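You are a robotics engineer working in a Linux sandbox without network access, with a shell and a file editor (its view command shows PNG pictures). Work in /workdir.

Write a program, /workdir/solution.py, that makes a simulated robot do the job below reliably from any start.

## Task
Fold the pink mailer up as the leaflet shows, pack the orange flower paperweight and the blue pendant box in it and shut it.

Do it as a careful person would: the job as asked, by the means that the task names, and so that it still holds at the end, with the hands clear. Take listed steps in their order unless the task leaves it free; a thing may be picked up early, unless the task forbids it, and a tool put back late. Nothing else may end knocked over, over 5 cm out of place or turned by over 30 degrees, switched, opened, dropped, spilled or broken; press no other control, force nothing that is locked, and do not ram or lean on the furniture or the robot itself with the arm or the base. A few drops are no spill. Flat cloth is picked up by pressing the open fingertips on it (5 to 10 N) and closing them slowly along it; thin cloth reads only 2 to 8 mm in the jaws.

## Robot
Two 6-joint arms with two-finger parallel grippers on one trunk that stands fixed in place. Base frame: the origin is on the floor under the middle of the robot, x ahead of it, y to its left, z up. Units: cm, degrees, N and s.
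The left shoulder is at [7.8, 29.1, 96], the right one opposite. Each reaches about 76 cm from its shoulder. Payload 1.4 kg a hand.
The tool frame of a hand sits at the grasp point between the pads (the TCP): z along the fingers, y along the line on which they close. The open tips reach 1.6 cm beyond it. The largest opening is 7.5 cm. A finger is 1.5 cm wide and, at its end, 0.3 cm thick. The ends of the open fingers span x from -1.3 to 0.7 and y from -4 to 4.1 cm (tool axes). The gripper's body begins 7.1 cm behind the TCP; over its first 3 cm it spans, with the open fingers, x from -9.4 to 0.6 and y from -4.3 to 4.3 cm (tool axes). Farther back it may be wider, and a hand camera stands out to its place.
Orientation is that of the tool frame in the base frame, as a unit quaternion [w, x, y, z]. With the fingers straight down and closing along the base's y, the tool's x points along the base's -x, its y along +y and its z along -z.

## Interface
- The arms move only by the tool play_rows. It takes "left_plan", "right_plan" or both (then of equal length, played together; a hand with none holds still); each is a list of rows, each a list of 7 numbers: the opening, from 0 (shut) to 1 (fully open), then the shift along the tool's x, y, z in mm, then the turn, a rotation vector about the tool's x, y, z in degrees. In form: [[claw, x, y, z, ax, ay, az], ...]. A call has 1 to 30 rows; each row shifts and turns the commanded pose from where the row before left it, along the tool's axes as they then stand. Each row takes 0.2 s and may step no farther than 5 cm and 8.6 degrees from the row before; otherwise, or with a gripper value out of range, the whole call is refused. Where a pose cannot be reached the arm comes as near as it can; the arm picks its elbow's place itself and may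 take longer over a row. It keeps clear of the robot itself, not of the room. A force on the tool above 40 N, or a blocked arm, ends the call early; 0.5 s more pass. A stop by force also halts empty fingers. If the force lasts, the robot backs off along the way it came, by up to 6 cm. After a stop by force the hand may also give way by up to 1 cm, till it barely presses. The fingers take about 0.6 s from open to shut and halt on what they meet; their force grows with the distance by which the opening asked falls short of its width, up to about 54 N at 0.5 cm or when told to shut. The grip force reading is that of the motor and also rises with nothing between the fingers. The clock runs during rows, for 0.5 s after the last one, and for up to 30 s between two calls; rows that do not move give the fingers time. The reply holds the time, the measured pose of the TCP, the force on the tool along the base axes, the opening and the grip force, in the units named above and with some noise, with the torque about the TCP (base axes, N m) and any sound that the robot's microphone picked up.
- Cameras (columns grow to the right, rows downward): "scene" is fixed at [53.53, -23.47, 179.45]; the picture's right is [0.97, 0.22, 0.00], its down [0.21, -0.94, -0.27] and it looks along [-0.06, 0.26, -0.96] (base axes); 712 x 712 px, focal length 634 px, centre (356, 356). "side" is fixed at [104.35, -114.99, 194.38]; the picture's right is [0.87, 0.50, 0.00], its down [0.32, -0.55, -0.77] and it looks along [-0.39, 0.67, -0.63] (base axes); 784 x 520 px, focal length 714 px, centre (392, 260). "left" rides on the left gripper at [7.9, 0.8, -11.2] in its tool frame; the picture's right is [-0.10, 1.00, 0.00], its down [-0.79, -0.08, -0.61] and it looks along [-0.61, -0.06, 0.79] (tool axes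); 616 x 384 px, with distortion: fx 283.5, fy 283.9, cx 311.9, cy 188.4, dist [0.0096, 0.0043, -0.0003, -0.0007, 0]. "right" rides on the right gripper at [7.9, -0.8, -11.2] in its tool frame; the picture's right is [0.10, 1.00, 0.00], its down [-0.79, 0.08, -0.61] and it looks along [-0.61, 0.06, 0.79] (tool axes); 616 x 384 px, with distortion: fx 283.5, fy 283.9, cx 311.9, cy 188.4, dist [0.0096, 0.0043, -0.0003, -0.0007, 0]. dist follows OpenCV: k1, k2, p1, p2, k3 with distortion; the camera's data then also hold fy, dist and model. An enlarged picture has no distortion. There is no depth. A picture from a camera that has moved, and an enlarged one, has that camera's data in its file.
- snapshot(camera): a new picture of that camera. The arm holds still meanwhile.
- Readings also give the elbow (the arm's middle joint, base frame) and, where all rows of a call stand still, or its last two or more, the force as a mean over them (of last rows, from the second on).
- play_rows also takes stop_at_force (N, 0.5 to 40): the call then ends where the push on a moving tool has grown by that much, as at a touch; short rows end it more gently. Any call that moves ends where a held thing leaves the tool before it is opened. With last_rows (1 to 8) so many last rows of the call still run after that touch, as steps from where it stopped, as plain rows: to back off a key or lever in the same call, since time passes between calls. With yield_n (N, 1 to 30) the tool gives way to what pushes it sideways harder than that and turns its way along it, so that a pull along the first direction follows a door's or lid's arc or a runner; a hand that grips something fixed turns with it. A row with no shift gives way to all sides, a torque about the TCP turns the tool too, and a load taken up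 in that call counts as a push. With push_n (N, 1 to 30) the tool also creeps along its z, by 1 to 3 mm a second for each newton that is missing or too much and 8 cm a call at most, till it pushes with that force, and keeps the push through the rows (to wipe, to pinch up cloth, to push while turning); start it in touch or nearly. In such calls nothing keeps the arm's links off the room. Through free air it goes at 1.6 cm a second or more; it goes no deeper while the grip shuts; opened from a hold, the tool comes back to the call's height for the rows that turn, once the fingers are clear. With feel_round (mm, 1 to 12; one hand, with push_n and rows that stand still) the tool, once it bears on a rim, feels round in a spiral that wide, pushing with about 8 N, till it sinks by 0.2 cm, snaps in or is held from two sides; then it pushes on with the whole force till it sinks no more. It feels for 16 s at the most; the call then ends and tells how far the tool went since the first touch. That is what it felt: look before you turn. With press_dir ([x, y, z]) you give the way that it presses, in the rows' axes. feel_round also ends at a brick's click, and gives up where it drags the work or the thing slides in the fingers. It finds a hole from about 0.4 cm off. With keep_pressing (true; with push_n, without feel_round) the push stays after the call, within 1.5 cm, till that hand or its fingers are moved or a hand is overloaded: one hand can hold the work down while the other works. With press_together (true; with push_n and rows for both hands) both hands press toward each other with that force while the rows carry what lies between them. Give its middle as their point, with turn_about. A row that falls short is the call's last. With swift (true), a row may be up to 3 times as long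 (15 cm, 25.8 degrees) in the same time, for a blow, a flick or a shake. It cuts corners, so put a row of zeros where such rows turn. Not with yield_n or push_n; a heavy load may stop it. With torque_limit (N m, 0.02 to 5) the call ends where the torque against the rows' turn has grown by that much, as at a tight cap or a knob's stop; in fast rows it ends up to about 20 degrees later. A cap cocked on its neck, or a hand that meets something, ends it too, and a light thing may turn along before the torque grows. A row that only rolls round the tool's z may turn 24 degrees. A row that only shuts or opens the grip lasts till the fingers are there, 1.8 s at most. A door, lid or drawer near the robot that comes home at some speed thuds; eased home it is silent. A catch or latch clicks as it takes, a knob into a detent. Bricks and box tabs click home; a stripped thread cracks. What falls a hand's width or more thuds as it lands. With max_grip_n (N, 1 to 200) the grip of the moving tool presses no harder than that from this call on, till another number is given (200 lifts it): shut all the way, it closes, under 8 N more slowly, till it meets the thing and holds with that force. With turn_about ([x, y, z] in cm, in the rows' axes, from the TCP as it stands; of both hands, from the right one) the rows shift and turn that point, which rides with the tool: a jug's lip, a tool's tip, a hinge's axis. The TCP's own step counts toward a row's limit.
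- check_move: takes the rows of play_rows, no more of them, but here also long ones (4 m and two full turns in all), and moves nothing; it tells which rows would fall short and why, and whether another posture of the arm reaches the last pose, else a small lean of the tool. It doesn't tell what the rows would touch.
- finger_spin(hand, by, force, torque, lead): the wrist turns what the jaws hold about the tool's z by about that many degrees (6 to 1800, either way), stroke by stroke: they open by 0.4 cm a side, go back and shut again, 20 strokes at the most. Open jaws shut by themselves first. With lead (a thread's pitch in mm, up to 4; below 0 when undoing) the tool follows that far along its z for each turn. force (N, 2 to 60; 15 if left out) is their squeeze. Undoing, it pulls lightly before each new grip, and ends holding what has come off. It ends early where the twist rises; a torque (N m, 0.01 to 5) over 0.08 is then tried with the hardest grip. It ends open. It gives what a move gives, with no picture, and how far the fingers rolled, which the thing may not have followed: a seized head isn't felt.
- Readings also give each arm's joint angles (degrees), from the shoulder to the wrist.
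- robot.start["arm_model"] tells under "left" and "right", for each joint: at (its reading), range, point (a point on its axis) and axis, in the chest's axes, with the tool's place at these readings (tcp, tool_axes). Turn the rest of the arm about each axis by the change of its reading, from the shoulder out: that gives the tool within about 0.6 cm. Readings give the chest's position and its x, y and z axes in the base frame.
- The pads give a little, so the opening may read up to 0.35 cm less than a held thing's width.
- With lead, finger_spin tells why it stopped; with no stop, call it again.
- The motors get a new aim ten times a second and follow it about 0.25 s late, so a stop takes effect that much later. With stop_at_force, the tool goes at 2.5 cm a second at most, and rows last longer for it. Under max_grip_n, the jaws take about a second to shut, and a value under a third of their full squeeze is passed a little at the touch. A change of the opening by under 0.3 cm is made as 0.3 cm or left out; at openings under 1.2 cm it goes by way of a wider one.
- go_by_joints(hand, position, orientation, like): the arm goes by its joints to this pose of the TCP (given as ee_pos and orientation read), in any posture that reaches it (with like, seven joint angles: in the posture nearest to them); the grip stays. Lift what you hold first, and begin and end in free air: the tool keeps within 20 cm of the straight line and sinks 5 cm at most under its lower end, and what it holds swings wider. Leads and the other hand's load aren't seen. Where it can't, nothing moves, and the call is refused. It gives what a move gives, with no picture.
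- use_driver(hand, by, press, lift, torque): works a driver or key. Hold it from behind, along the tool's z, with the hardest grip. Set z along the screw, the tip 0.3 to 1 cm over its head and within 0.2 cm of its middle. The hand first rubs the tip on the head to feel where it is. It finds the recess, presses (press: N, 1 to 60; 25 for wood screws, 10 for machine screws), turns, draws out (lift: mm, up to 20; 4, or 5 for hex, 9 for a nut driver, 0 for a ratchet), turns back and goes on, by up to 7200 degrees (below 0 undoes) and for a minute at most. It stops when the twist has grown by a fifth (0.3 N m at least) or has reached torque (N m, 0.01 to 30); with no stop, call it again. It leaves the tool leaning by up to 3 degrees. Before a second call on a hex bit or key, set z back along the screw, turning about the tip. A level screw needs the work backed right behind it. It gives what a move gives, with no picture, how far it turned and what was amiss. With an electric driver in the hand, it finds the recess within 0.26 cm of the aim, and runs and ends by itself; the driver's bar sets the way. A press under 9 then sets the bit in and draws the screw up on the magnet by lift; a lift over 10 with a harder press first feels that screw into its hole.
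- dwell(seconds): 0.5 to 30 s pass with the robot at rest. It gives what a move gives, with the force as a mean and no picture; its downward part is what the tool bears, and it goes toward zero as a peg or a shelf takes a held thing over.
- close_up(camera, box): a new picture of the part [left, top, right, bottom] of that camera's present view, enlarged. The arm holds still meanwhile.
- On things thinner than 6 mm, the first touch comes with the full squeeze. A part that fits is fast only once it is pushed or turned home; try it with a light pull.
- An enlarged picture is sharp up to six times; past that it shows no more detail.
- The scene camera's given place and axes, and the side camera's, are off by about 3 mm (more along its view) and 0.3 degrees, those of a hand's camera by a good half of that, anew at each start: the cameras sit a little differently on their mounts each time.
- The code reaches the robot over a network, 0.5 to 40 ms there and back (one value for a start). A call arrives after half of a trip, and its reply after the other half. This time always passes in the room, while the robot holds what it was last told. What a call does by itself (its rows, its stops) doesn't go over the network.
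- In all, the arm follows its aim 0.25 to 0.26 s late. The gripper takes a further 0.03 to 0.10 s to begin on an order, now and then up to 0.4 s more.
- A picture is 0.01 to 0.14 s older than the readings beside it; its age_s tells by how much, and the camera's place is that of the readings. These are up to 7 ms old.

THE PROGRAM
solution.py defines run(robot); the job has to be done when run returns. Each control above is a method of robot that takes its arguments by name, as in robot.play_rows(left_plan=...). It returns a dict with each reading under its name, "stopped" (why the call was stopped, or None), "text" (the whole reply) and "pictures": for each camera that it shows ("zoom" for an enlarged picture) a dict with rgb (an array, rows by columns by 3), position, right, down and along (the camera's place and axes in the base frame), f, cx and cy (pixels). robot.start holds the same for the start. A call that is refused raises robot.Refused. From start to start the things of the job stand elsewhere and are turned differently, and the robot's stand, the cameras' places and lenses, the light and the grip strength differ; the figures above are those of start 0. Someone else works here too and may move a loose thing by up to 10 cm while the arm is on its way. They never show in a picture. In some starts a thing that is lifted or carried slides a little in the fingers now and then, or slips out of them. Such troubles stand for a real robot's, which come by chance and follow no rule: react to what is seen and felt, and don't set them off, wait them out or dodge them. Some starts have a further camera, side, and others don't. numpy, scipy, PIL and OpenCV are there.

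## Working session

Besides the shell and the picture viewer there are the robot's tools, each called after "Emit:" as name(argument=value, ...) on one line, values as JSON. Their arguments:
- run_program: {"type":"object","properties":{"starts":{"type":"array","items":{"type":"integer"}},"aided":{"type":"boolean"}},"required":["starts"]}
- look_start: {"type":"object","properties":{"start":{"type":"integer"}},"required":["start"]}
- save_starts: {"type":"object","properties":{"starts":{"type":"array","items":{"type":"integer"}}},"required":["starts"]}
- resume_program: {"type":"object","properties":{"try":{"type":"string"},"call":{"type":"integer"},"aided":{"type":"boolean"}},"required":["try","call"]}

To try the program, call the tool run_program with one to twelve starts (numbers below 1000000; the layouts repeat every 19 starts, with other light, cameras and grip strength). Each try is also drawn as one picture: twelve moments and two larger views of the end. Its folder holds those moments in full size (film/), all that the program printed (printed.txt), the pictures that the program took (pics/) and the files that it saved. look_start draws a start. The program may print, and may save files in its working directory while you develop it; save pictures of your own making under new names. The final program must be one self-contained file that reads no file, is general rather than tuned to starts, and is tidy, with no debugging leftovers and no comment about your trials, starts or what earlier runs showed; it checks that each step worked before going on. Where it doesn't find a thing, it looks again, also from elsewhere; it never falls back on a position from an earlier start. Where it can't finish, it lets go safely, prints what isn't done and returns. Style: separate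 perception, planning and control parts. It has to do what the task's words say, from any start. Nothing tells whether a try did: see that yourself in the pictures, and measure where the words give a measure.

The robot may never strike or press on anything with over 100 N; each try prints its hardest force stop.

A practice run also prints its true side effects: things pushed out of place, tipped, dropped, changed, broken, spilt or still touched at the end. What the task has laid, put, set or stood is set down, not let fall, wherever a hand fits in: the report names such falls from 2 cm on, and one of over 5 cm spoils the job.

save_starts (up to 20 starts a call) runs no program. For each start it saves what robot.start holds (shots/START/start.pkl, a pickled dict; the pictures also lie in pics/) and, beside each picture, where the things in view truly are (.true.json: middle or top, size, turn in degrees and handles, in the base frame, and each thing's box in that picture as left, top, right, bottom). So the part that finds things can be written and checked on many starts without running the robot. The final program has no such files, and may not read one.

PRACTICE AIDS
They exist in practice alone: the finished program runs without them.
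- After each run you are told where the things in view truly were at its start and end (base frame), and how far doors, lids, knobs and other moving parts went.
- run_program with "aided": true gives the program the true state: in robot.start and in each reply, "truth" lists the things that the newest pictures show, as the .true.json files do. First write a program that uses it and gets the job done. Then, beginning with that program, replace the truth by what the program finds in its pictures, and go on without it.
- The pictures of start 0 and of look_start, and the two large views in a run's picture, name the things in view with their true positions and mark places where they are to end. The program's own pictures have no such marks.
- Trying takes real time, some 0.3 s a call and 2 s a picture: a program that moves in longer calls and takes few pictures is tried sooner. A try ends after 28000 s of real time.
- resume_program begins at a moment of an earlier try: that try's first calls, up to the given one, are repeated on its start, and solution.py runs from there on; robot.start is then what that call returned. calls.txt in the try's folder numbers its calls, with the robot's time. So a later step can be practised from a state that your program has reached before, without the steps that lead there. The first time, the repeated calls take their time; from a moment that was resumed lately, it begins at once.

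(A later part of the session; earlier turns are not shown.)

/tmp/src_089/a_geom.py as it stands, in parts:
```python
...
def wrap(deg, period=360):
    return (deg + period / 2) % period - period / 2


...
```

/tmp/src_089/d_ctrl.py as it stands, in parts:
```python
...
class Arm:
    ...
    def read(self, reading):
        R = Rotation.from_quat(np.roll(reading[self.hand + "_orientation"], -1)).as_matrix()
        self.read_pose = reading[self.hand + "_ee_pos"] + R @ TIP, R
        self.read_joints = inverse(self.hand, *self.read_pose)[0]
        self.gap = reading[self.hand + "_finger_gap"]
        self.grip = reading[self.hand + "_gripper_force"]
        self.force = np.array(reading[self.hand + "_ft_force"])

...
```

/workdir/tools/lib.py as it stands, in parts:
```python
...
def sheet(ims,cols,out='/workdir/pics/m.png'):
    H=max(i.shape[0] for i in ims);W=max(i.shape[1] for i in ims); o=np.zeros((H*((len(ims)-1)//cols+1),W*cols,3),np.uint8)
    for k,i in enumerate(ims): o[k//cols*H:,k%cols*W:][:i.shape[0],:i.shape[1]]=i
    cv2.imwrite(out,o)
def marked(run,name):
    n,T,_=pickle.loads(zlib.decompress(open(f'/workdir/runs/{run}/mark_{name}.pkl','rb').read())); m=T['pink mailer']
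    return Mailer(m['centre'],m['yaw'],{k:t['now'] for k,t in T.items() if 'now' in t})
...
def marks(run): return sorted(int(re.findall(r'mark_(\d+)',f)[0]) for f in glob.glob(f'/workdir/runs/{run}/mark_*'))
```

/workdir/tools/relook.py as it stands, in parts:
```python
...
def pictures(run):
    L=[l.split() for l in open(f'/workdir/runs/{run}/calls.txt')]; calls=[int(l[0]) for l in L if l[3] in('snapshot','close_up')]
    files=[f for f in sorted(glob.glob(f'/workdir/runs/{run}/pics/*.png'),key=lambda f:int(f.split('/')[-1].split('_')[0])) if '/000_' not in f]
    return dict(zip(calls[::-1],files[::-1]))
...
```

```bash
cd /workdir && python3 tools/log.py 089_start39 816 824 | cut -c1-260; for s in 38 40 42 46 48 41 43 44; do echo == $s; python3 tools/brief.py 089_start$s 560 | cut -c1-200 | sed 's/stopped in row/S/g; s/the held thing left the tool; the commanded pose is now the measured one/LEFT/g' | tail -7; done
```

```text
816 shut_lid |L -0.3,-3.6,6.3 lag 0.3,1.3,0.6 ld 0,0,-3 f -3,-4,-1 g 3.33/2
817 shut_lid |L -0.1,-3.1,6.4 lag 0.1,-0.1,0.2 ld 0,0,-3 f 3,5,-3 g 4.53/0
818 shut_lid |L -0.1,-3.3,6.0 lag 0.1,-0.3,-0.3 ld 0,0,-5 f 3,6,-6 g 4.80/0
819 shut_lid |L -0.1,-3.3,5.8 lag 0.1,-0.3,-0.1 ld 0,0,-10 f -2,-1,-13 g 4.80/0
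820 shut_lid |L -0.0,-3.3,5.5 lag 0.0,-0.2,0.2 ld 0,0,-18 f -2,-1,-21 g 4.80/0
821 shut_lid>wait
822 shut_lid |L -0.2,-3.0,9.5 lag 0.2,-0.5,0.1 ld 0,0,0 f -0,1,2 g 4.83/0
823 rest>travel
== 38
right lid wing @795 [r18] => 41.7,12.4,-83 RLW=92 ERR [0.03, 0.46, 0.73] RWT-29 RIW+22 LWT-20 LIW+32 #816
bend the tuck flap @816 mv [ 36 9 -64] (shift4.2) => 35.8,8.7,-64  ERR [0.08, 0.51, 0.28] RWT-28 RIW+22 LWT-20 LIW+32 #829
[r32] <839 ['right short: row 3 (row 3: the arm would meet the other arm; short by 0.6 cm and 0.0 degrees)']> !!an arm fell short <840 ['right short: row 1 (row 1: the arm would meet the other arm; sh
bend the tuck flap @848 mv [ 44 12 -80] (shift4.1) => 44.0,11.6,-80  ERR [0.03, 0.47, 0.59] RWT-27 RIW+22 LWT-20 LIW+32 #861
[r20] => 44.3,11.7,-80 TF=46 ERR [-0.01, 0.48, 0.08] RWT-28 RIW+22 LWT-21 LIW+33 #884
tuck flap @884 [l3] => 43.8,11.2,-81 L=31 TF=82 ERR [0.02, 0.53, 0.45] RWT-27 RIW+22 LWT-21 LIW+33 #896
shut the lid @896 [l0] => 43.6,11.2,-79 L=91 TF=88 ERR [0.06, 0.46, -0.06] RWT-28 RIW+22 RLW-18 LWT-23 LIW+35 LLW-26 #916
== 40
right lid wing @661 [r16] => 42.2,17.1,-85 RLW=91 LWT=81 LIW=98 ERR [0.11, 0.01, -0.16] RWT-29 RIW+24 LWT-14 #682
bend the tuck flap @682 mv [ 38 15 -80] (shift5.5) => 38.4,14.9,-80  ERR [0.1, 0.05, 0.1] RWT-29 RIW+24 LWT-14 #694
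[r32] <706 ['right short: row 9 (row 9: the arm would meet the other arm; short by 0.2 cm and 4.0 degrees)']> !!an arm fell short => 38.5,14.9,-80 TF=6 ERR [0.11, 0.06, 0.24] RWT-29 RIW+24 LWT-14 #718
bend the tuck flap @718 mv [ 44 12 -80] (shift6.8) => 43.7,12.1,-80  ERR [0.14, 0.07, 0.07] RWT-30 RIW+25 LWT-15 #730
[r22] => 43.7,12.0,-80 TF=51 ERR [0.11, 0.04, 0.25] RWT-30 RIW+25 LWT-14 #752
tuck flap @752 [l2] => 43.7,11.2,-80 L=31 TF=83 ERR [0.18, 0.1, -0.29] RWT-29 RIW+26 LWT-15 #764
shut the lid @764 [l0] => 43.6,11.2,-80 L=91 TF=88 ERR [0.12, 0.08, 0.11] RWT-29 RIW+26 RLW-16 LWT-16 LLW-29 #784
== 42
left lid wing @571 [l4] => 39.3,20.8,-78 LLW=91 ERR [0.71, -0.22, 0.26] RWT-35 LWT-57 LIW+26 #590
bend the right lid wing @590 mv [ 40 12 -80] (shift0.1) => 39.2,12.2,-80  ERR [0.71, -0.18, 0.22] RWT-33 LWT-58 LIW+26 #601
[r15] => 39.2,11.9,-80 RLW=63 ERR [0.69, -0.15, -0.1] RWT-32 LWT-59 LIW+26 #623
right lid wing @623 [r16] => 39.2,11.9,-80 RLW=91 ERR [0.73, -0.23, -0.2] RWT-31 LWT-60 LIW+27 #644
bend the tuck flap @644 [r25] => 39.2,12.1,-81 RLW=84 TF=43 ERR [0.72, -0.25, -0.5] RFE+18 RWT-30 LWT-60 LIW+27 #667
tuck flap @667 [l4] => 39.0,11.6,-82 L=32 TF=84 RLW=88 ERR [0.77, -0.16, 0.01] RFE+19 RWT-30 LWT-60 LIW+27 #679
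shut the lid @679 [l0] => 38.9,11.6,-82 L=91 TF=88 ERR [0.69, -0.2, 0.13] RFE+19 RWT-30 RLW-17 LWT-61 LIW+27 LLW-27 #699
== 46
right lid wing @648 [r19] => 41.7,13.1,-84 RLW=91 ERR [0.25, 0.24, 0.03] RWT-26 RIW+21 LWT-14 LIW+25 #668
bend the tuck flap @668 mv [ 44 0 -80] (shift5.1) => 43.5,0.0,-80  ERR [0.32, 0.19, 0.23] RWT-24 RIW+21 LWT-12 LIW+27 #681
[r41] => 43.4,0.2,-78 TF=47 ERR [0.31, 0.24, 0.27] RWT-23 RIW+21 LWT-12 LIW+27 #704
tuck flap @704 [l3] <710 ['S 20 (left hand): LEFT'> => 44.8,1.1,-85 L=29 TF=72 ERR [0.31, 0.23, 0.49] RWT-21 RIW+21 LWT
shut the lid @718 [l1] <725 ['S 3 (left hand): LEFT']> <726 ['S 3 (left hand): the held thing left the too
shut the lid @742 [l1] <751 ['S 2 (left hand): LEFT']> => 26.5,29.9,-56 L=91 TF=88 ERR [0.27, 0.12, 0.11] RWT-21 RIW+21
 !!STUCK the left lid wing sticks out
== 48
right lid wing @705 [r8] => 39.1,-2.2,-82 RLW=91 ERR [-0.75, 0.46, 0.09] RWT-20 LWT+13 #726
bend the tuck flap @726 mv [ 44 12 -80] (shift3.0) !!the mailer isn't where it was => 39.4,-3.1,-83  ERR [-0.71, 0.4, 0.03] RWT-20 LWT+14 #733
bend the tuck flap @733 mv [ 44 12 -80] (shift3.8) !!the mailer isn't where it was => 40.2,-5.1,-86  ERR [-0.74, 0.41, 0.2] RWT-20 LWT+12 #740
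bend the tuck flap @740 mv [ 44 0 -80] (shift1.3) => 44.9,-0.5,-81  ERR [-0.82, 0.42, 0.72] RWT-20 LWT+14 #752
[r25] => 44.8,-0.5,-80 TF=50 ERR [-0.75, 0.46, -0.22] RFE-8 RWT-21 LWT+14 #775
tuck flap @775 [l4] => 45.1,-0.1,-85 L=32 TF=82 ERR [-0.76, 0.51, 0.23] RFE-8 RWT-21 LWT+15 #787
shut the lid @787 [l1] => 45.0,-0.1,-84 L=92 TF=88 ERR [-0.85, 0.47, 0.59] RFE-9 RWT-20 LFE+19 LWT+15 #807
== 41
bend the right lid wing @547 [r10] => 41.2,13.8,-85 RLW=63 ERR [-0.02, -0.21, 0.34] RWT-30 LWT-9 #571
right lid wing @571 [r15] => 42.2,14.4,-85 LWT=85 LIW=94 ERR [-0.01, -0.22, 0.26] RWT-30 LWT-13 LIW+10 #592
right lid wing @592 [r16] => 42.5,14.5,-87 RLW=90 LWT=88 LIW=91 ERR [-0.05, -0.23, 0.27] RFE+11 RWT-30 LWT-15 LIW+12 #613
bend the tuck flap @613 [r23] => 42.8,14.7,-88 RLW=86 TF=44 ERR [-0.01, -0.2, -0.65] RFE+11 RWT-30 LWT-14 LIW+11 #638
tuck flap @638 [l11] <644 ['S 25 (left hand): LEFT'> => 42.8,14.2,-89 L=28 TF=83 ERR [-0.01, -0.24, -0.28] RFE+11 RWT-2
shut the lid @652 [l0] => 42.3,14.2,-89 L=68 TF=103 ERR [-0.08, -0.22, -0.46] L+24 TF-20 RFE+11 RWT-29 RLW-23 LWT-14 LIW+11 LLW-13 #672
== 43
shut the lid @779 [l0] => 43.4,16.9,-91 L=53 TF=61 ERR [0.27, 0.09, -0.5] RFE+10 RWT-26 RIW+19 LFE+11 LWT-30 LIW+14 #801
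shut the lid @801 [l0] => 43.9,16.9,-92  ERR [0.2, 0.12, 0.31] RFE+10 RWT-26 RIW+19 LFE+11 LWT-30 LIW+14 #823
shut the lid @823 mv [ 44 12 -80] (shift207.4) [l0] => 44.5,16.9,-92  ERR [0.23, 0.09, 0.03] RFE+10 RWT-26 RIW+19 LFE+11 LWT-30 LIW+14 #845
shut the lid @845 [l0] => 45.1,16.9,-92  ERR [0.27, 0.13, -0.53] RFE+10 RWT-26 RIW+19 LFE+11 LWT-30 LIW+14 #866
shut the lid @866 mv [ 44 12 -80] (shift210.8) [l0] => 45.8,16.9,-93  ERR [0.23, 0.08, 0.19] RFE+10 RWT-26 RIW+19 LFE+11 LWT-30 LIW+14 #887
shut the lid @887 [l0] => 46.5,16.8,-93  ERR [0.19, 0.14, -0.1] RFE+10 RWT-26 RIW+19 LFE+11 LWT-30 LIW+14 #908
 !!STUCK failed to shut the lid
== 44
shut the lid @744 [l0] => 40.3,27.5,-77 L=53 TF=55 ERR [0.76, 0.01, 0.4] RWT-31 RIW+12 RLW-9 LWT-12 #766
shut the lid @766 [l0] => 40.9,27.8,-76 TF=52 ERR [0.75, -0.06, -0.5] RWT-31 RIW+12 RLW-9 LWT-12 #788
shut the lid @788 mv [ 44 12 -80] (shift212.4) [l0] => 41.5,27.7,-76  ERR [0.78, 0.03, 0.05] RWT-31 RIW+12 RLW-8 LWT-12 #810
shut the lid @810 [l0] <816 ['S 3 (left hand): LEFT']> => 42.2,28.0,-76  ERR [0.77, -0.03, 0.03] RWT-31 RIW+12 LWT-13 #
shut the lid @833 mv [ 44 12 -80] (shift214.8) [l0] <840 ['S 2 (left hand): LEFT']> => 43.0,28.2,-75 TF=43 ERR [0.76, 0
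shut the lid @856 [l0] <863 ['S 2 (left hand): LEFT']> => 31.5,25.7,-77 L=48 TF=60 ERR [0.86, 0.05, -0.13] RWT-31 RIW+1
 !!STUCK failed to shut the lid
```

```bash
cd /workdir && cat tools/lib.py | head -60; ls runs/089_start39/pics | tail -60 | head -40; ls runs/089_start39/film; cat tools/relook.py
```

```text
"""from lib import * : library without the experiment"""
import sys,types,json,pickle,glob,os,time,re
mod=types.ModuleType('sol'); sys.modules['sol']=mod; G=mod.__dict__
for f in 'a_geom b_model b_sight b_things b_eyes c_plan e_steps e_move e_order d_ctrl f_skills g_job dev2'.split():
    p=f'/workdir/src/{f}.py'
    if os.path.exists(p): exec(compile(open(p).read(),p,'exec'),G)
globals().update({k:v for k,v in G.items() if not k.startswith('__')})
def pic(path):
    d=json.load(open(path[:-4]+'.json')); d['rgb']=cv2.imread(path)[...,::-1].copy(); return d
def draw(path,view,m,size=712):
    im=cv2.imread(path); k=size/im.shape[1]; im=cv2.resize(im,None,fx=k,fy=k); e=Edges(m,view,.3)
    for p,w in zip(view.project(rim_points(m,e.which)[0]),e.matches): cv2.circle(im,tuple(np.int32(np.round(p*k*4))),4,(0,255,0) if w>.5 else (255,0,0),-1,cv2.LINE_AA,2)
    return im
def sheet(ims,cols,out='/workdir/pics/m.png'):
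    H=max(i.shape[0] for i in ims);W=max(i.shape[1] for i in ims); o=np.zeros((H*((len(ims)-1)//cols+1),W*cols,3),np.uint8)
    for k,i in enumerate(ims): o[k//cols*H:,k%cols*W:][:i.shape[0],:i.shape[1]]=i
    cv2.imwrite(out,o)
def marked(run,name):
    n,T,_=pickle.loads(zlib.decompress(open(f'/workdir/runs/{run}/mark_{name}.pkl','rb').read())); m=T['pink mailer']
    return Mailer(m['centre'],m['yaw'],{k:t['now'] for k,t in T.items() if 'now' in t})
G['DevJob']=Job
def load(run,call):
    n,T,d=pickle.loads(zlib.decompress(open(f'/workdir/runs/{run}/mark_{call}.pkl','rb').read())); return G['_load'](d,None)
def marks(run): return sorted(int(re.findall(r'mark_(\d+)',f)[0]) for f in glob.glob(f'/workdir/runs/{run}/mark_*'))
876_zoom.json
876_zoom.png
877_zoom.json
877_zoom.png
878_zoom.json
878_zoom.png
880_zoom.json
880_zoom.png
896_zoom.json
896_zoom.png
897_scene.json
897_scene.png
898_zoom.json
898_zoom.png
899_zoom.json
899_zoom.png
900_zoom.json
900_zoom.png
902_zoom.json
902_zoom.png
918_zoom.json
918_zoom.png
919_scene.json
919_scene.png
920_zoom.json
920_zoom.png
921_zoom.json
921_zoom.png
922_zoom.json
922_zoom.png
939_zoom.json
939_zoom.png
940_scene.json
940_scene.png
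941_zoom.json
941_zoom.png
942_zoom.json
942_zoom.png
943_zoom.json
943_zoom.png
00_0s.png
01_71s.png
02_187s.png
03_325s.png
04_572s.png
05_732s.png
06_944s.png
07_1200s.png
08_1534s.png
09_1668s.png
10_1791s.png
11_1875s.png
"""replays the pictures of a look"""
import os; os.environ['OMP_NUM_THREADS']=os.environ['OPENBLAS_NUM_THREADS']='1'
import sys; sys.path.insert(0,'/workdir/tools')
from lib import *
def pictures(run):
    L=[l.split() for l in open(f'/workdir/runs/{run}/calls.txt')]; calls=[int(l[0]) for l in L if l[3] in('snapshot','close_up')]
    files=[f for f in sorted(glob.glob(f'/workdir/runs/{run}/pics/*.png'),key=lambda f:int(f.split('/')[-1].split('_')[0])) if '/000_' not in f]
    return dict(zip(calls[::-1],files[::-1]))
class Replay:
    def __init__(s,files): s.files=list(files)
    def snapshot(s,camera): return {'pictures':{camera:pic(s.files.pop(0))}}
    def close_up(s,camera,box): return {'pictures':{'zoom':pic(s.files.pop(0))}}
def view(job,camera,file):
    job.eyes.robot=Replay([file]); job.eyes.window=lambda *a:None; return job.eyes.view(camera)
def truth(run,call): return marked(run,call)
def look_views(run,call):
    job=load(run,call); P=pictures(run); c=call-('scene' in P[call].split('/')[-1])
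    return job,[view(job,cam,P[k]) for cam,k in zip(('scene','left','right'),range(c-2,c+1))],[P[k] for k in range(c-2,c+1)]
```

```bash
cd /workdir && for x in "38 884 896" "40 752 764" "42 667 679" "48 775 787" "41 638 652" "43 763 779" "44 732 744" "46 704 718"; do set -- $x; echo "== $1"; python3 tools/log.py 089_start$1 $2 $3 | grep -v "travel\|afresh\|trim\|wait" | cut -c1-150; done
```

```text
== 38
889 squeeze_flap>work |L -0.5,3.3,11.5 lag 0.5,0.5,0.9 ld -0,-0,-3 f -3,-8,-2 g 3.50/2
890 squeeze_flap>work |L -0.7,-2.1,6.5 lag 0.7,0.3,0.9 ld 0,0,-3 f -0,-3,-4 g 3.36/4
892 squeeze_flap>work |L -0.2,-4.0,13.6 lag 0.2,-0.0,-0.0 ld 0,0,0 f -2,-4,1 g 6.54/0
== 40
757 squeeze_flap>work |L -0.5,2.8,12.0 lag 0.5,0.7,0.4 ld 0,0,-3 f -3,-7,-4 g 3.50/1
758 squeeze_flap>work |L -0.7,-2.0,6.6 lag 0.7,0.2,0.7 ld 0,0,-3 f -0,-1,-6 g 3.36/4
760 squeeze_flap>work |L 0.2,-3.8,13.9 lag -0.2,-0.2,-0.3 ld 0,0,0 f -3,-3,2 g 6.53/0
== 42
672 squeeze_flap>work |L -0.3,3.4,12.2 lag 0.3,0.4,0.3 ld 0,-0,-3 f -2,-8,-4 g 3.51/0
673 squeeze_flap>work |L -0.4,-2.0,6.8 lag 0.4,0.2,0.5 ld 0,0,-3 f -0,-2,-6 g 3.28/4
675 squeeze_flap>work |L 0.1,-4.0,13.6 lag -0.1,0.1,-0.1 ld 0,0,0 f 1,-2,5 g 6.53/0
== 48
780 squeeze_flap>work |L -0.6,2.9,11.7 lag 0.6,0.6,0.7 ld 0,0,-3 f -4,-7,-2 g 3.51/2
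781 squeeze_flap>work |L -0.7,-2.0,6.6 lag 0.7,0.2,0.8 ld 0,0,-3 f 0,-1,-5 g 3.31/3
783 squeeze_flap>work |L -0.1,-4.0,13.4 lag 0.1,0.1,0.2 ld 0,0,0 f -4,-4,1 g 6.47/0
== 41
643 squeeze_flap>work |L -0.4,2.7,11.8 lag 0.4,1.0,0.6 ld -0,-0,-3 f -1,-7,-3 g 3.37/1
644 squeeze_flap>work |L -0.4,-1.7,7.9 lag 0.4,-0.2,-0.6 ld 0,0,-3 f 1,-0,-1 g 3.40/3 stopped in row 25 (left hand): the held thing left the tool; the
646 squeeze_flap>work |L 0.1,-4.1,13.6 lag -0.1,0.0,-0.1 ld 0,0,0 f -2,-5,2 g 6.47/0
== 43
768 squeeze_flap>work |L -0.4,2.4,12.2 lag 0.4,1.1,0.2 ld 0,0,-3 f -1,-7,-4 g 3.49/1
769 squeeze_flap>work |L -0.5,-2.6,6.7 lag 0.5,0.8,0.6 ld 0,0,-3 f 0,1,-2 g 3.36/0 stopped in row 28 (left hand): the held thing left the tool; the co
771 squeeze_flap>work |L 0.1,-4.2,13.4 lag -0.1,0.1,0.2 ld 0,0,0 f 0,-2,4 g 6.47/0
== 44
735 squeeze_flap>work |L -0.0,3.0,12.2 lag 0.0,0.5,0.2 ld 0,0,-3 f -2,-6,-3 g 3.40/1
736 squeeze_flap>work |L -0.3,-2.2,6.9 lag 0.3,0.4,0.4 ld 0,0,-3 f 0,-1,2 g 3.40/1 stopped in row 28 (left hand): the held thing left the tool; the co
738 squeeze_flap>work |L 0.0,-3.8,13.7 lag -0.0,-0.2,-0.2 ld 0,0,0 f 2,-0,4 g 6.47/0
== 46
709 squeeze_flap>work |L -0.4,2.4,12.2 lag 0.4,1.1,0.2 ld -0,0,-3 f -4,-6,-4 g 3.51/2
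710 squeeze_flap>work |L -0.5,-1.0,9.0 lag 0.5,-0.7,-1.6 ld 0,0,-3 f 1,0,-1 g 3.40/2 stopped in row 20 (left hand): the held thing left the tool; the 
712 squeeze_flap>work |L -0.0,-3.7,13.5 lag 0.0,-0.1,0.2 ld 0,0,0 f -3,-3,2 g 6.50/0
```

```bash
cd /workdir && ./py <<'EOF'
from relook import *
ims=[]
for run,call in (('089_start39',806),('089_start39',828),('089_start41',672)):
    P=pictures(run)
    for k in range(call-2,call+1):
        im=cv2.imread(P[k]); s=400/max(im.shape[:2]); ims.append(cv2.resize(im,None,fx=s,fy=s,interpolation=cv2.INTER_AREA))
sheet(ims,3)
EOF
python3 tools/log.py 089_start40 764 780 | grep -v "travel\|afresh\|trim\|wait" | cut -c1-150;python3 tools/log.py 089_start41 652 668 | grep -v "travel\|afresh\|trim\|wait" | cut -c1-150; python3 tools/log.py 089_start43 779 796 | grep -v "travel\|afresh\|trim\|wait" | cut -c1-150
```

```text
769 shut_lid |L -0.2,-1.9,11.1 lag 0.2,0.0,-0.2 ld 0,0,0 f -0,-1,-4 g 7.50/0
770 shut_lid |L -0.2,-3.4,8.8 lag 0.2,-0.5,0.1 ld 0,0,-2 f -2,-6,-2 g 7.50/0
771 shut_lid |L -0.1,-3.2,8.9 lag 0.1,0.3,0.1 ld 0,0,-2 f 5,7,-2 g 5.52/1
772 shut_lid |L -0.2,-3.3,8.5 lag 0.2,0.9,0.1 ld 0,0,-2 f -4,-4,-2 g 4.32/1
773 shut_lid |L -0.2,-2.9,8.3 lag 0.2,1.0,0.2 ld 0,0,-2 f -4,-5,-2 g 3.38/2
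774 shut_lid |L -0.3,-3.2,6.5 lag 0.3,0.7,0.4 ld 0,0,-3 f -4,-4,-2 g 3.38/3
775 shut_lid |L -0.1,-2.8,6.7 lag 0.1,-0.5,-0.2 ld 0,0,-3 f 4,6,-3 g 4.49/0
776 shut_lid |L -0.1,-3.1,5.6 lag 0.1,-0.5,0.0 ld 0,0,-5 f 4,6,-4 g 4.78/0
777 shut_lid |L -0.1,-3.1,5.4 lag 0.1,-0.5,0.2 ld 0,0,-10 f -3,-1,-12 g 4.78/0
778 shut_lid |L -0.1,-3.2,5.3 lag 0.1,-0.4,0.3 ld 0,0,-18 f -0,1,-20 g 4.76/0
780 shut_lid |L 0.0,-2.9,9.6 lag -0.0,-0.7,-0.0 ld 0,0,0 f 0,0,2 g 4.78/0
657 shut_lid |L -0.0,-1.7,11.2 lag 0.0,-0.0,-0.2 ld 0,0,0 f -1,-0,-3 g 7.47/0
658 shut_lid |L -0.0,-3.2,9.1 lag 0.0,-0.7,-0.2 ld 0,0,-2 f -3,-7,-2 g 7.51/0
659 shut_lid |L -0.0,-3.0,9.2 lag 0.0,0.0,-0.3 ld 0,0,-2 f 3,8,-3 g 5.48/0
660 shut_lid |L -0.0,-2.9,8.8 lag 0.0,0.4,-0.3 ld 0,0,-2 f -3,-5,-4 g 4.14/2
661 shut_lid |L -0.1,-2.7,8.8 lag 0.1,0.6,-0.3 ld 0,0,-2 f -3,-4,-4 g 3.26/5
662 shut_lid |L -0.2,-3.2,7.2 lag 0.2,0.7,-0.5 ld 0,0,-3 f -3,-3,-5 g 3.26/6
663 shut_lid |L 0.1,-2.3,7.4 lag -0.1,-1.1,-0.8 ld 0,0,-3 f 3,5,-6 g 4.37/5
664 shut_lid |L 0.1,-2.4,7.3 lag -0.1,-1.2,-1.8 ld 0,0,-5 f 2,7,-12 g 4.88/6
665 shut_lid |L 0.1,-2.6,7.1 lag -0.1,-1.1,-1.6 ld 0,0,-10 f -2,3,-19 g 4.92/9
666 shut_lid |L 0.1,-1.6,6.4 lag -0.1,-2.0,-0.8 ld 0,0,-18 f -1,3,-22 g 5.03/15
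668 shut_lid |L -0.4,-3.2,9.4 lag 0.4,-0.4,0.2 ld 0,0,0 f -0,1,3 g 4.74/0
784 shut_lid |L -0.0,-2.6,10.4 lag 0.0,-0.0,-0.1 ld 0,0,0 f 1,-0,-3 g 7.48/0
785 shut_lid |L -0.0,-3.6,8.8 lag 0.0,-0.2,0.2 ld 0,0,-2 f -2,-7,-1 g 7.48/0
786 shut_lid |L -0.1,-3.3,8.9 lag 0.1,0.5,0.1 ld 0,0,-2 f 1,6,-2 g 5.48/0
787 shut_lid |L -0.1,-3.4,8.3 lag 0.1,1.1,0.4 ld 0,0,-2 f -2,-5,-1 g 4.28/0
788 shut_lid |L -0.1,-3.1,8.0 lag 0.1,1.2,0.6 ld 0,0,-2 f -1,-6,-1 g 3.30/1
789 shut_lid |L -0.2,-3.5,6.3 lag 0.2,1.1,0.5 ld 0,0,-3 f -2,-4,-1 g 3.32/1
790 shut_lid |L -0.1,-2.9,6.5 lag 0.1,-0.4,0.1 ld 0,0,-3 f 2,5,-2 g 4.51/0
791 shut_lid |L -0.0,-3.0,6.1 lag 0.0,-0.5,-0.5 ld 0,0,-5 f 2,6,-8 g 4.81/0
792 shut_lid |L -0.1,-3.1,6.0 lag 0.1,-0.5,-0.3 ld 0,0,-10 f -1,-1,-14 g 4.81/0
793 shut_lid |L -0.0,-3.1,5.8 lag 0.0,-0.4,-0.2 ld 0,0,-18 f -1,2,-22 g 4.79/0
795 shut_lid |L -0.0,-2.8,9.5 lag 0.0,-0.7,0.1 ld 0,0,0 f -1,1,3 g 4.83/0
```

View /workdir/pics/m.png

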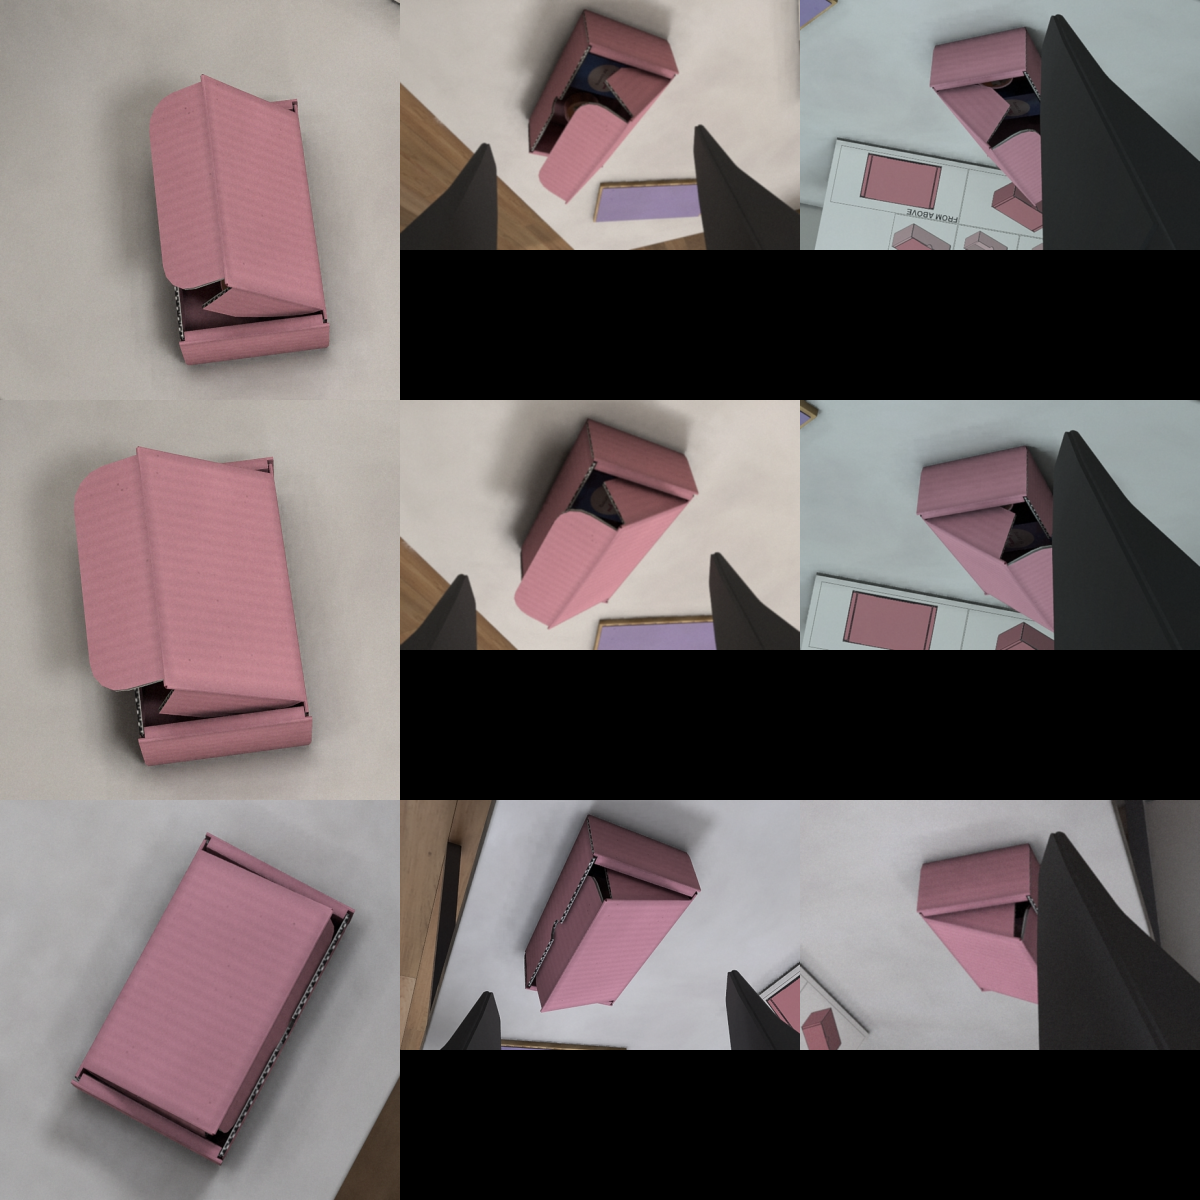

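```bash
cd /workdir && ./py <<'EOF'
from lib import *
for s in (38,39,40,41,42,43,44,46,48):
    run=f'089_start{s}'; last=None
    for c in marks(run):
        n,T,_=pickle.loads(zlib.decompress(open(f'/workdir/runs/{run}/mark_{c}.pkl','rb').read())); m=marked(run,c)
        if m.folds['lid']>20: break
        out=[]
        for k,t in T.items():
            if 'paperw' in k or 'pendant' in k:
                p=(np.r_[t['centre'][:2],74]-m.origin)@m.axes
                if abs(p[0])<9 and abs(p[1])<6: out.append(f"{k[:4]} {p[0]:.1f},{p[1]:.1f}"+(f" yaw {wrap(t.get('yaw',0)-m.yaw,180):.0f}" if 'pend' in k else ''))
        if out and out!=last and (last is None or len(out)>len(last) or m.folds['tuck flap']>30): print(s,c,out); last=out
EOF
grep -n "SEATS" src/*.py | head; sed -n '/^SEATS/,/^def plan_parking/p' src/e_move.py
```

```text
38 703 ['oran 3.6,0.2']
38 725 ['oran 3.7,0.2', 'blue -2.7,0.1 yaw 1']
38 884 ['oran 3.5,0.4', 'blue -2.8,0.2 yaw 0']
39 575 ['oran 3.4,0.2']
39 644 ['oran 3.6,0.3', 'blue -2.7,0.2 yaw 0']
39 776 ['oran 3.5,0.3', 'blue -2.8,0.0 yaw 0']
39 792 ['oran 3.4,0.5', 'blue -2.9,0.3 yaw 0']
40 553 ['oran 2.9,-0.3']
40 596 ['oran 3.0,-0.3', 'blue -3.3,-0.3 yaw 0']
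40 752 ['oran 3.0,-0.2', 'blue -3.2,-0.3 yaw 0']
41 479 ['oran 3.7,0.1']
41 501 ['oran 3.7,0.1', 'blue -2.4,0.2 yaw 1']
41 638 ['oran 3.8,-0.0', 'blue -2.3,0.1 yaw 0']
42 526 ['oran 3.5,-0.2']
42 547 ['oran 3.7,-0.1', 'blue -3.1,-0.1 yaw -1']
42 667 ['oran 3.7,0.1', 'blue -3.0,0.1 yaw -1']
43 624 ['oran 2.6,-0.1']
43 646 ['oran 2.6,0.0', 'blue -3.3,-0.7 yaw 3']
43 763 ['oran 2.7,0.0', 'blue -3.2,0.4 yaw 2']
44 580 ['blue -3.1,-0.3 yaw -3']
44 606 ['oran 3.4,0.2', 'blue -3.2,-0.2 yaw -4']
44 732 ['oran 3.5,0.3', 'blue -3.1,0.4 yaw -4']
46 494 ['oran 3.5,-0.1']
46 583 ['oran 3.5,-0.0', 'blue -3.0,-0.2 yaw -3']
46 704 ['oran 3.5,0.2', 'blue -3.0,-0.1 yaw -3']
48 612 ['blue -2.6,-0.1 yaw 1']
48 637 ['oran 3.6,-0.4', 'blue -2.8,0.1 yaw 1']
48 775 ['oran 3.5,-0.4', 'blue -3.0,0.1 yaw 0']
src/e_move.py:8:SEATS = {BOX: (-2.9, 0.3), WEIGHT: (3.3, 0.3)}
src/e_move.py:149:    return sum(beyond(-scene.things[name].distance(fingers).min(0), -1.2, 0.5) for name in SEATS if name in scene.things)
src/e_move.py:173:    return plan_carry(scene, item, scene.mailer.at(*SEATS[item.name], CARD), [scene.mailer.yaw])
src/g_job.py:59:        for name in SEATS:
src/g_job.py:104:            if self.scene.table and self.board and len(self.items) == len(SEATS) and agreement(view, self.mailer, 0.5)[0] > 0.4:
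src/g_job.py:218:        places = {name: self.items[name].foot if name in self.items else self.mailer.origin for name in SEATS}
src/g_job.py:225:                for name in SEATS:
SEATS = {BOX: (-2.9, 0.3), WEIGHT: (3.3, 0.3)}
DRAG_PRESS = 8
CARRYING = 7.2  # the height of a carried thing's foot


def plan_viewpoint(scene, hand, target, distance):
    """A pose from which a hand's camera looks steeply down on a point."""
    place = lambda R: target - R @ (HAND_CAMERA + distance * HAND_SIGHT)
    liking = lambda R: (angle_between(R @ HAND_SIGHT, -Z) / 6) ** 2
    return plan_alone(scene, hand, [Station(place, liking, FULL_GAP)])


def plan_tour(scene, hand, count=7):
    """Poses, as unlike each other as can be, from which a hand's camera sees the flat blank."""
    R = ATTITUDES[angle_between(ATTITUDES @ HAND_SIGHT, -Z) < 48]
    tips = scene.mailer.at(0, 3) + np.random.default_rng(0).uniform(-5, 5, (len(R), 3)) * [1, 1, 0] - R @ (HAND_CAMERA + 28 * HAND_SIGHT)
    q, spare = inverse(hand, tips, R)
    room = scene.clearance(arm_balls(hand, q, FULL_GAP), other=RESTING[OTHER[hand]])
    q = q[(spare > 9) & (room > 2.5) & (tips[:, 2] > TABLE + 8)]
    postures = [REST]
    while len(postures) <= min(count, len(q)):
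        postures.append(q[np.linalg.norm(q[:, None] - postures, axis=-1).min(1).argmax()])
    return [Pose(*forward(hand, posture), FULL_GAP) for posture in sorted(postures[1:], key=lambda posture: -posture[5])]


def stride(a, b):
    """How far the mailer's parts go between two places."""
    return np.linalg.norm((np.asarray(a) - b) * [1, 1, 0.3], axis=-1)


def plan_leg(scene, goal, longest):
    """Places that lead the mailer part of the way to a goal, round the other things."""
    start = scene.mailer.place
    goal = np.r_[goal[:2], start[2] + wrap(goal[2] - start[2])]
    vias = (start + goal) / 2 + np.r_[[[0, 0, 0]], np.random.default_rng(0).normal(0, [6, 7, 18], (160, 3))]
    paths = np.r_[np.linspace(start, vias, 7)[:-1], np.linspace(vias, goal, 7)]
    room = scene.room_for(paths)
    need = np.minimum(np.minimum(room[0] + 0.4 * stride(paths, start), room[-1] + 0.4 * stride(paths, goal)), 2)
    gone = np.cumsum(np.r_[np.zeros((1, len(vias))), stride(paths[1:], paths[:-1])], 0)
    best = (gone[-1] + 6 * np.maximum(need - room, 0).sum(0) + np.maximum(30 - paths[6, :, 0], 0)).argmin()
    length = gone[-1, best] / np.ceil(gone[-1, best] / longest)
    return np.array([np.interp(np.linspace(0, length, 5), gone[:, best], values) for values in paths[:, best].T]).T


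def plan_drag(scene, places):
    """Both hands press on parts of the mailer that lie flat, well apart, and slide it through places."""
    states, courses = [scene.mailer.put(place) for place in places], {hand: [] for hand in SIDE}
    for panel, spot in PRESS_SPOTS.items():
        points = np.array([state.at(*spot, CARD) for state in states])
        if scene.table.distance(points).max() < -2 and scene.mailer.on(panel, *spot)[2] < TABLE + 1.3:
            stations = [Station(on_face(points[0], Z, 2.5), upright(35), touching=tuple(PANELS))]
            stations += [Station(on_face(point, Z), upright(70), 0, state, tuple(PANELS), steady=3).straining(-DRAG_PRESS * Z) for point, state in zip(points, states)]
            for hand in SIDE:
                course = Course(scene, hand, stations, keep=200)
                courses[hand].append((course.best(None, REST), course, np.array(spot)))
    pairs = []
    for (left_cost, left_poses, left_balls), _, left_spot in courses["left"]:
        for (right_cost, *_), course, right_spot in courses["right"]:
            span = np.linalg.norm(left_spot - right_spot)
            if span > 14 and (states[2].at(*left_spot) - states[2].at(*right_spot))[1] > 0:
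                pairs.append((left_cost + 200 / span, right_cost, left_poses, left_balls, course))
    plans = [Plan(np.inf, "left", [])]
    for cost, right_cost, poses, balls, course in sorted(pairs, key=lambda pair: pair[0] + pair[1]):
        if cost + right_cost < cheapest(plans).cost:
            right_cost, right_poses, _ = course.best(balls, REST)
            plans.append(Plan(cost + right_cost, "left", poses, hold_poses=right_poses))
    return cheapest(plans)


def plan_shift(scene, places):
    """One hand takes the mailer through places by its front wall."""
    mailer, plans = scene.mailer, []
    for u in (-3, 3):
        hold = pinching(mailer, FRONT, [(u, -8.3)], [])[0]
        stations = hold.stations + [Station(state.on(FRONT, u, -8.3), whichever, CARD, state, (FRONT,), steady=30, turned=turn(Z, state.yaw - mailer.yaw))
                                    for state in map(mailer.put, places[1:])]
        plans += [plan_alone(scene, hand, stations, hold.attitudes) for hand in SIDE]
    return cheapest(plans)


def plan_pull_out(scene):
    """One hand stops the leaflet, whose stand rests on the blank, while the other slides the blank from under it."""
    mailer, leaflet = scene.mailer, scene.things["leaflet"]
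    rim, (along, inward, up) = rim_points(mailer, slice(None))[0], leaflet.axes.T
    foot, away = leaflet.centre - leaflet.axes @ (leaflet.half * [0, 1, 1]), -np.cross(Z, along)
    caught = rim[leaflet.distance(rim + Z).argmin()]
    ways = turn(Z, np.arange(-45, 46, 15)) @ away
    places = mailer.place + (max((foot - caught) @ away, 0) + 4) * ways / (ways @ away)[:, None]
    end = places[(np.minimum(scene.without("leaflet").room_for(places), 1.5) + 2 * ways @ away).argmax()]
    holds = []
    for beside, height in ((0, 4), (0, 9), (6, 6), (-6, 6)):
        point = foot + along * np.clip((caught - foot) @ along + beside, -19, 19) + height * up
        holds.append(Hold([Station(on_face(point, -inward, gap), whichever, touching=("leaflet",), steady=30) for gap in (3, 0.1)], press=0))
    states, plans = [mailer.put(place) for place in np.linspace(mailer.place, end, 3)], []
    for (rank, spot), hand in product(enumerate([(0, 0), (6, 0), (-6, 0), (11.5, 0), (-11.5, 0)]), SIDE):
        stations = [Station(on_face(state.at(*spot, CARD), Z, height), upright(60), PRESS_GAP, state, tuple(PANELS), -press * Z, 30)
                    for state, height, press in [(mailer, 2.5, 0)] + [(state, 0, 2 * DRAG_PRESS) for state in states]]
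        plans.append(plan_with_help(scene, hand, stations, holds, LEVEL_JAWS))
        plans[-1].cost, plans[-1].end = plans[-1].cost + 3 * rank, end
        if plans[-1].cost < EASY:
            break
    return cheapest(plans)


def plan_move(scene, goal):
    """The next leg of the mailer's way to a place: by its front wall if that stands and can be reached, else by pressing on it."""
    plans = []
    for longest in (16, 8, 4):
        places = plan_leg(scene, goal, longest)
        for planner in (plan_shift, plan_drag) if scene.mailer.folds[FRONT] > 60 else (plan_drag,):
            plans.append(planner(scene, places))
            plans[-1].end = places[-1]
            if plans[-1].cost < FAIR:
                return plans[-1]
    return cheapest(plans)


LEANS = np.arange(-60, 61, 4)
BESIDE_FINGERS = ("board", "base", BOX, WEIGHT, *(name for name in PANELS if name.startswith(("left", "right")) and "wing" not in name))


def grasp_options(scene, hand, foot, yaws, gap, short, tips=(0,)):
    """For each lean of the hand, the cheapest way to hold a thing that stands at a place: costs, attitudes and fingertips.

    The jaws close along one of the yaws, so far short of the thing's middle; tips are angles by which it may be out of level.
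    """
    tips = np.array(tips, float)[:, None]
    R = turn(Z, yaws) @ turn(X, LEANS[:, None, None] + tips) @ with_jaws(X, -Z)[0]
    points = foot + 0.7 * R[..., 2] - short * unit(R[..., 2] * [1, 1, 0]) + (1.1 + short / 6 + 3 * sin(np.abs(tips)))[..., None] * Z
    cost = (tips / 5) ** 2
    for place in (points, points + (TABLE + CARRYING - foot[2]) * Z):
        q, spare = inverse(hand, place, R)
        room = scene.clearance(arm_balls(hand, q, gap), None, BESIDE_FINGERS, RESTING[OTHER[hand]])
        cost = cost + tightness((spare - 7) / 5) + tightness(room) + crowding(scene, place, R, gap)
    best = np.arange(len(LEANS)), *np.unravel_index(cost.reshape(len(LEANS), -1).argmin(1), cost.shape[1:])
    return cost[best], R[best], points[best]


def crowding(scene, points, R, gap):
    """The cost of fingers that come down close to an item that they aren't meant for."""
    fingers = np.array([points + s * (gap / 2 + 0.3) * R[..., 1] for s in (1, -1)])
    return sum(beyond(-scene.things[name].distance(fingers).min(0), -1.2, 0.5) for name in SEATS if name in scene.things)


def plan_carry(scene, item, foot, yaws, askew=0):
    """A hand takes an item, with its jaws askew by an angle, and sets it down at a place, turned to one of some yaws."""
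    others = scene.without(item.name)
    width = 2 * (item.outline @ [cos(askew), sin(askew)]).max() if askew % 90 == 0 else 2 * item.outline[:, 0].max() / cos(askew) + 0.7
    both_ways = lambda yaws: np.r_[yaws, np.add(yaws, 180)] + askew
    own, plans = range(0, 180, 20) if item.name == WEIGHT else [item.yaw], []
    for hand, short in product(SIDE, (0, 2.4) if item.name == BOX and askew == 0 else (0,)):
        up = grasp_options(others, hand, item.foot, both_ways(own), FULL_GAP, short)
        down = grasp_options(others, hand, foot, both_ways(yaws), width + 1, short, (0, -7, 7, -14, 14))
        cost = up[0] + down[0] + (LEANS / 25) ** 2 + 5 * short
        take, put = (Pose(points[cost.argmin()], R[cost.argmin()], FULL_GAP) for _, R, points in (up, down))
        raised = lambda pose, place: pose.but((TABLE + CARRYING - place[2]) * Z)
        plans.append(Plan(cost.min(), hand, [raised(take, item.foot), take, raised(put, foot), put]))
    plan = cheapest(plans)
    corners = (item.corners() - plan.poses[1].tip) @ plan.poses[1].R
    plan.item, plan.foot, plan.width, plan.others = item, foot, width, others
    plan.cargo = np.linspace(corners, np.roll(corners, 2, 0), 5).reshape(-1, 3)
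    return plan


def plan_packing(scene, item):
    return plan_carry(scene, item, scene.mailer.at(*SEATS[item.name], CARD), [scene.mailer.yaw])


def plan_parking(scene, item):
```

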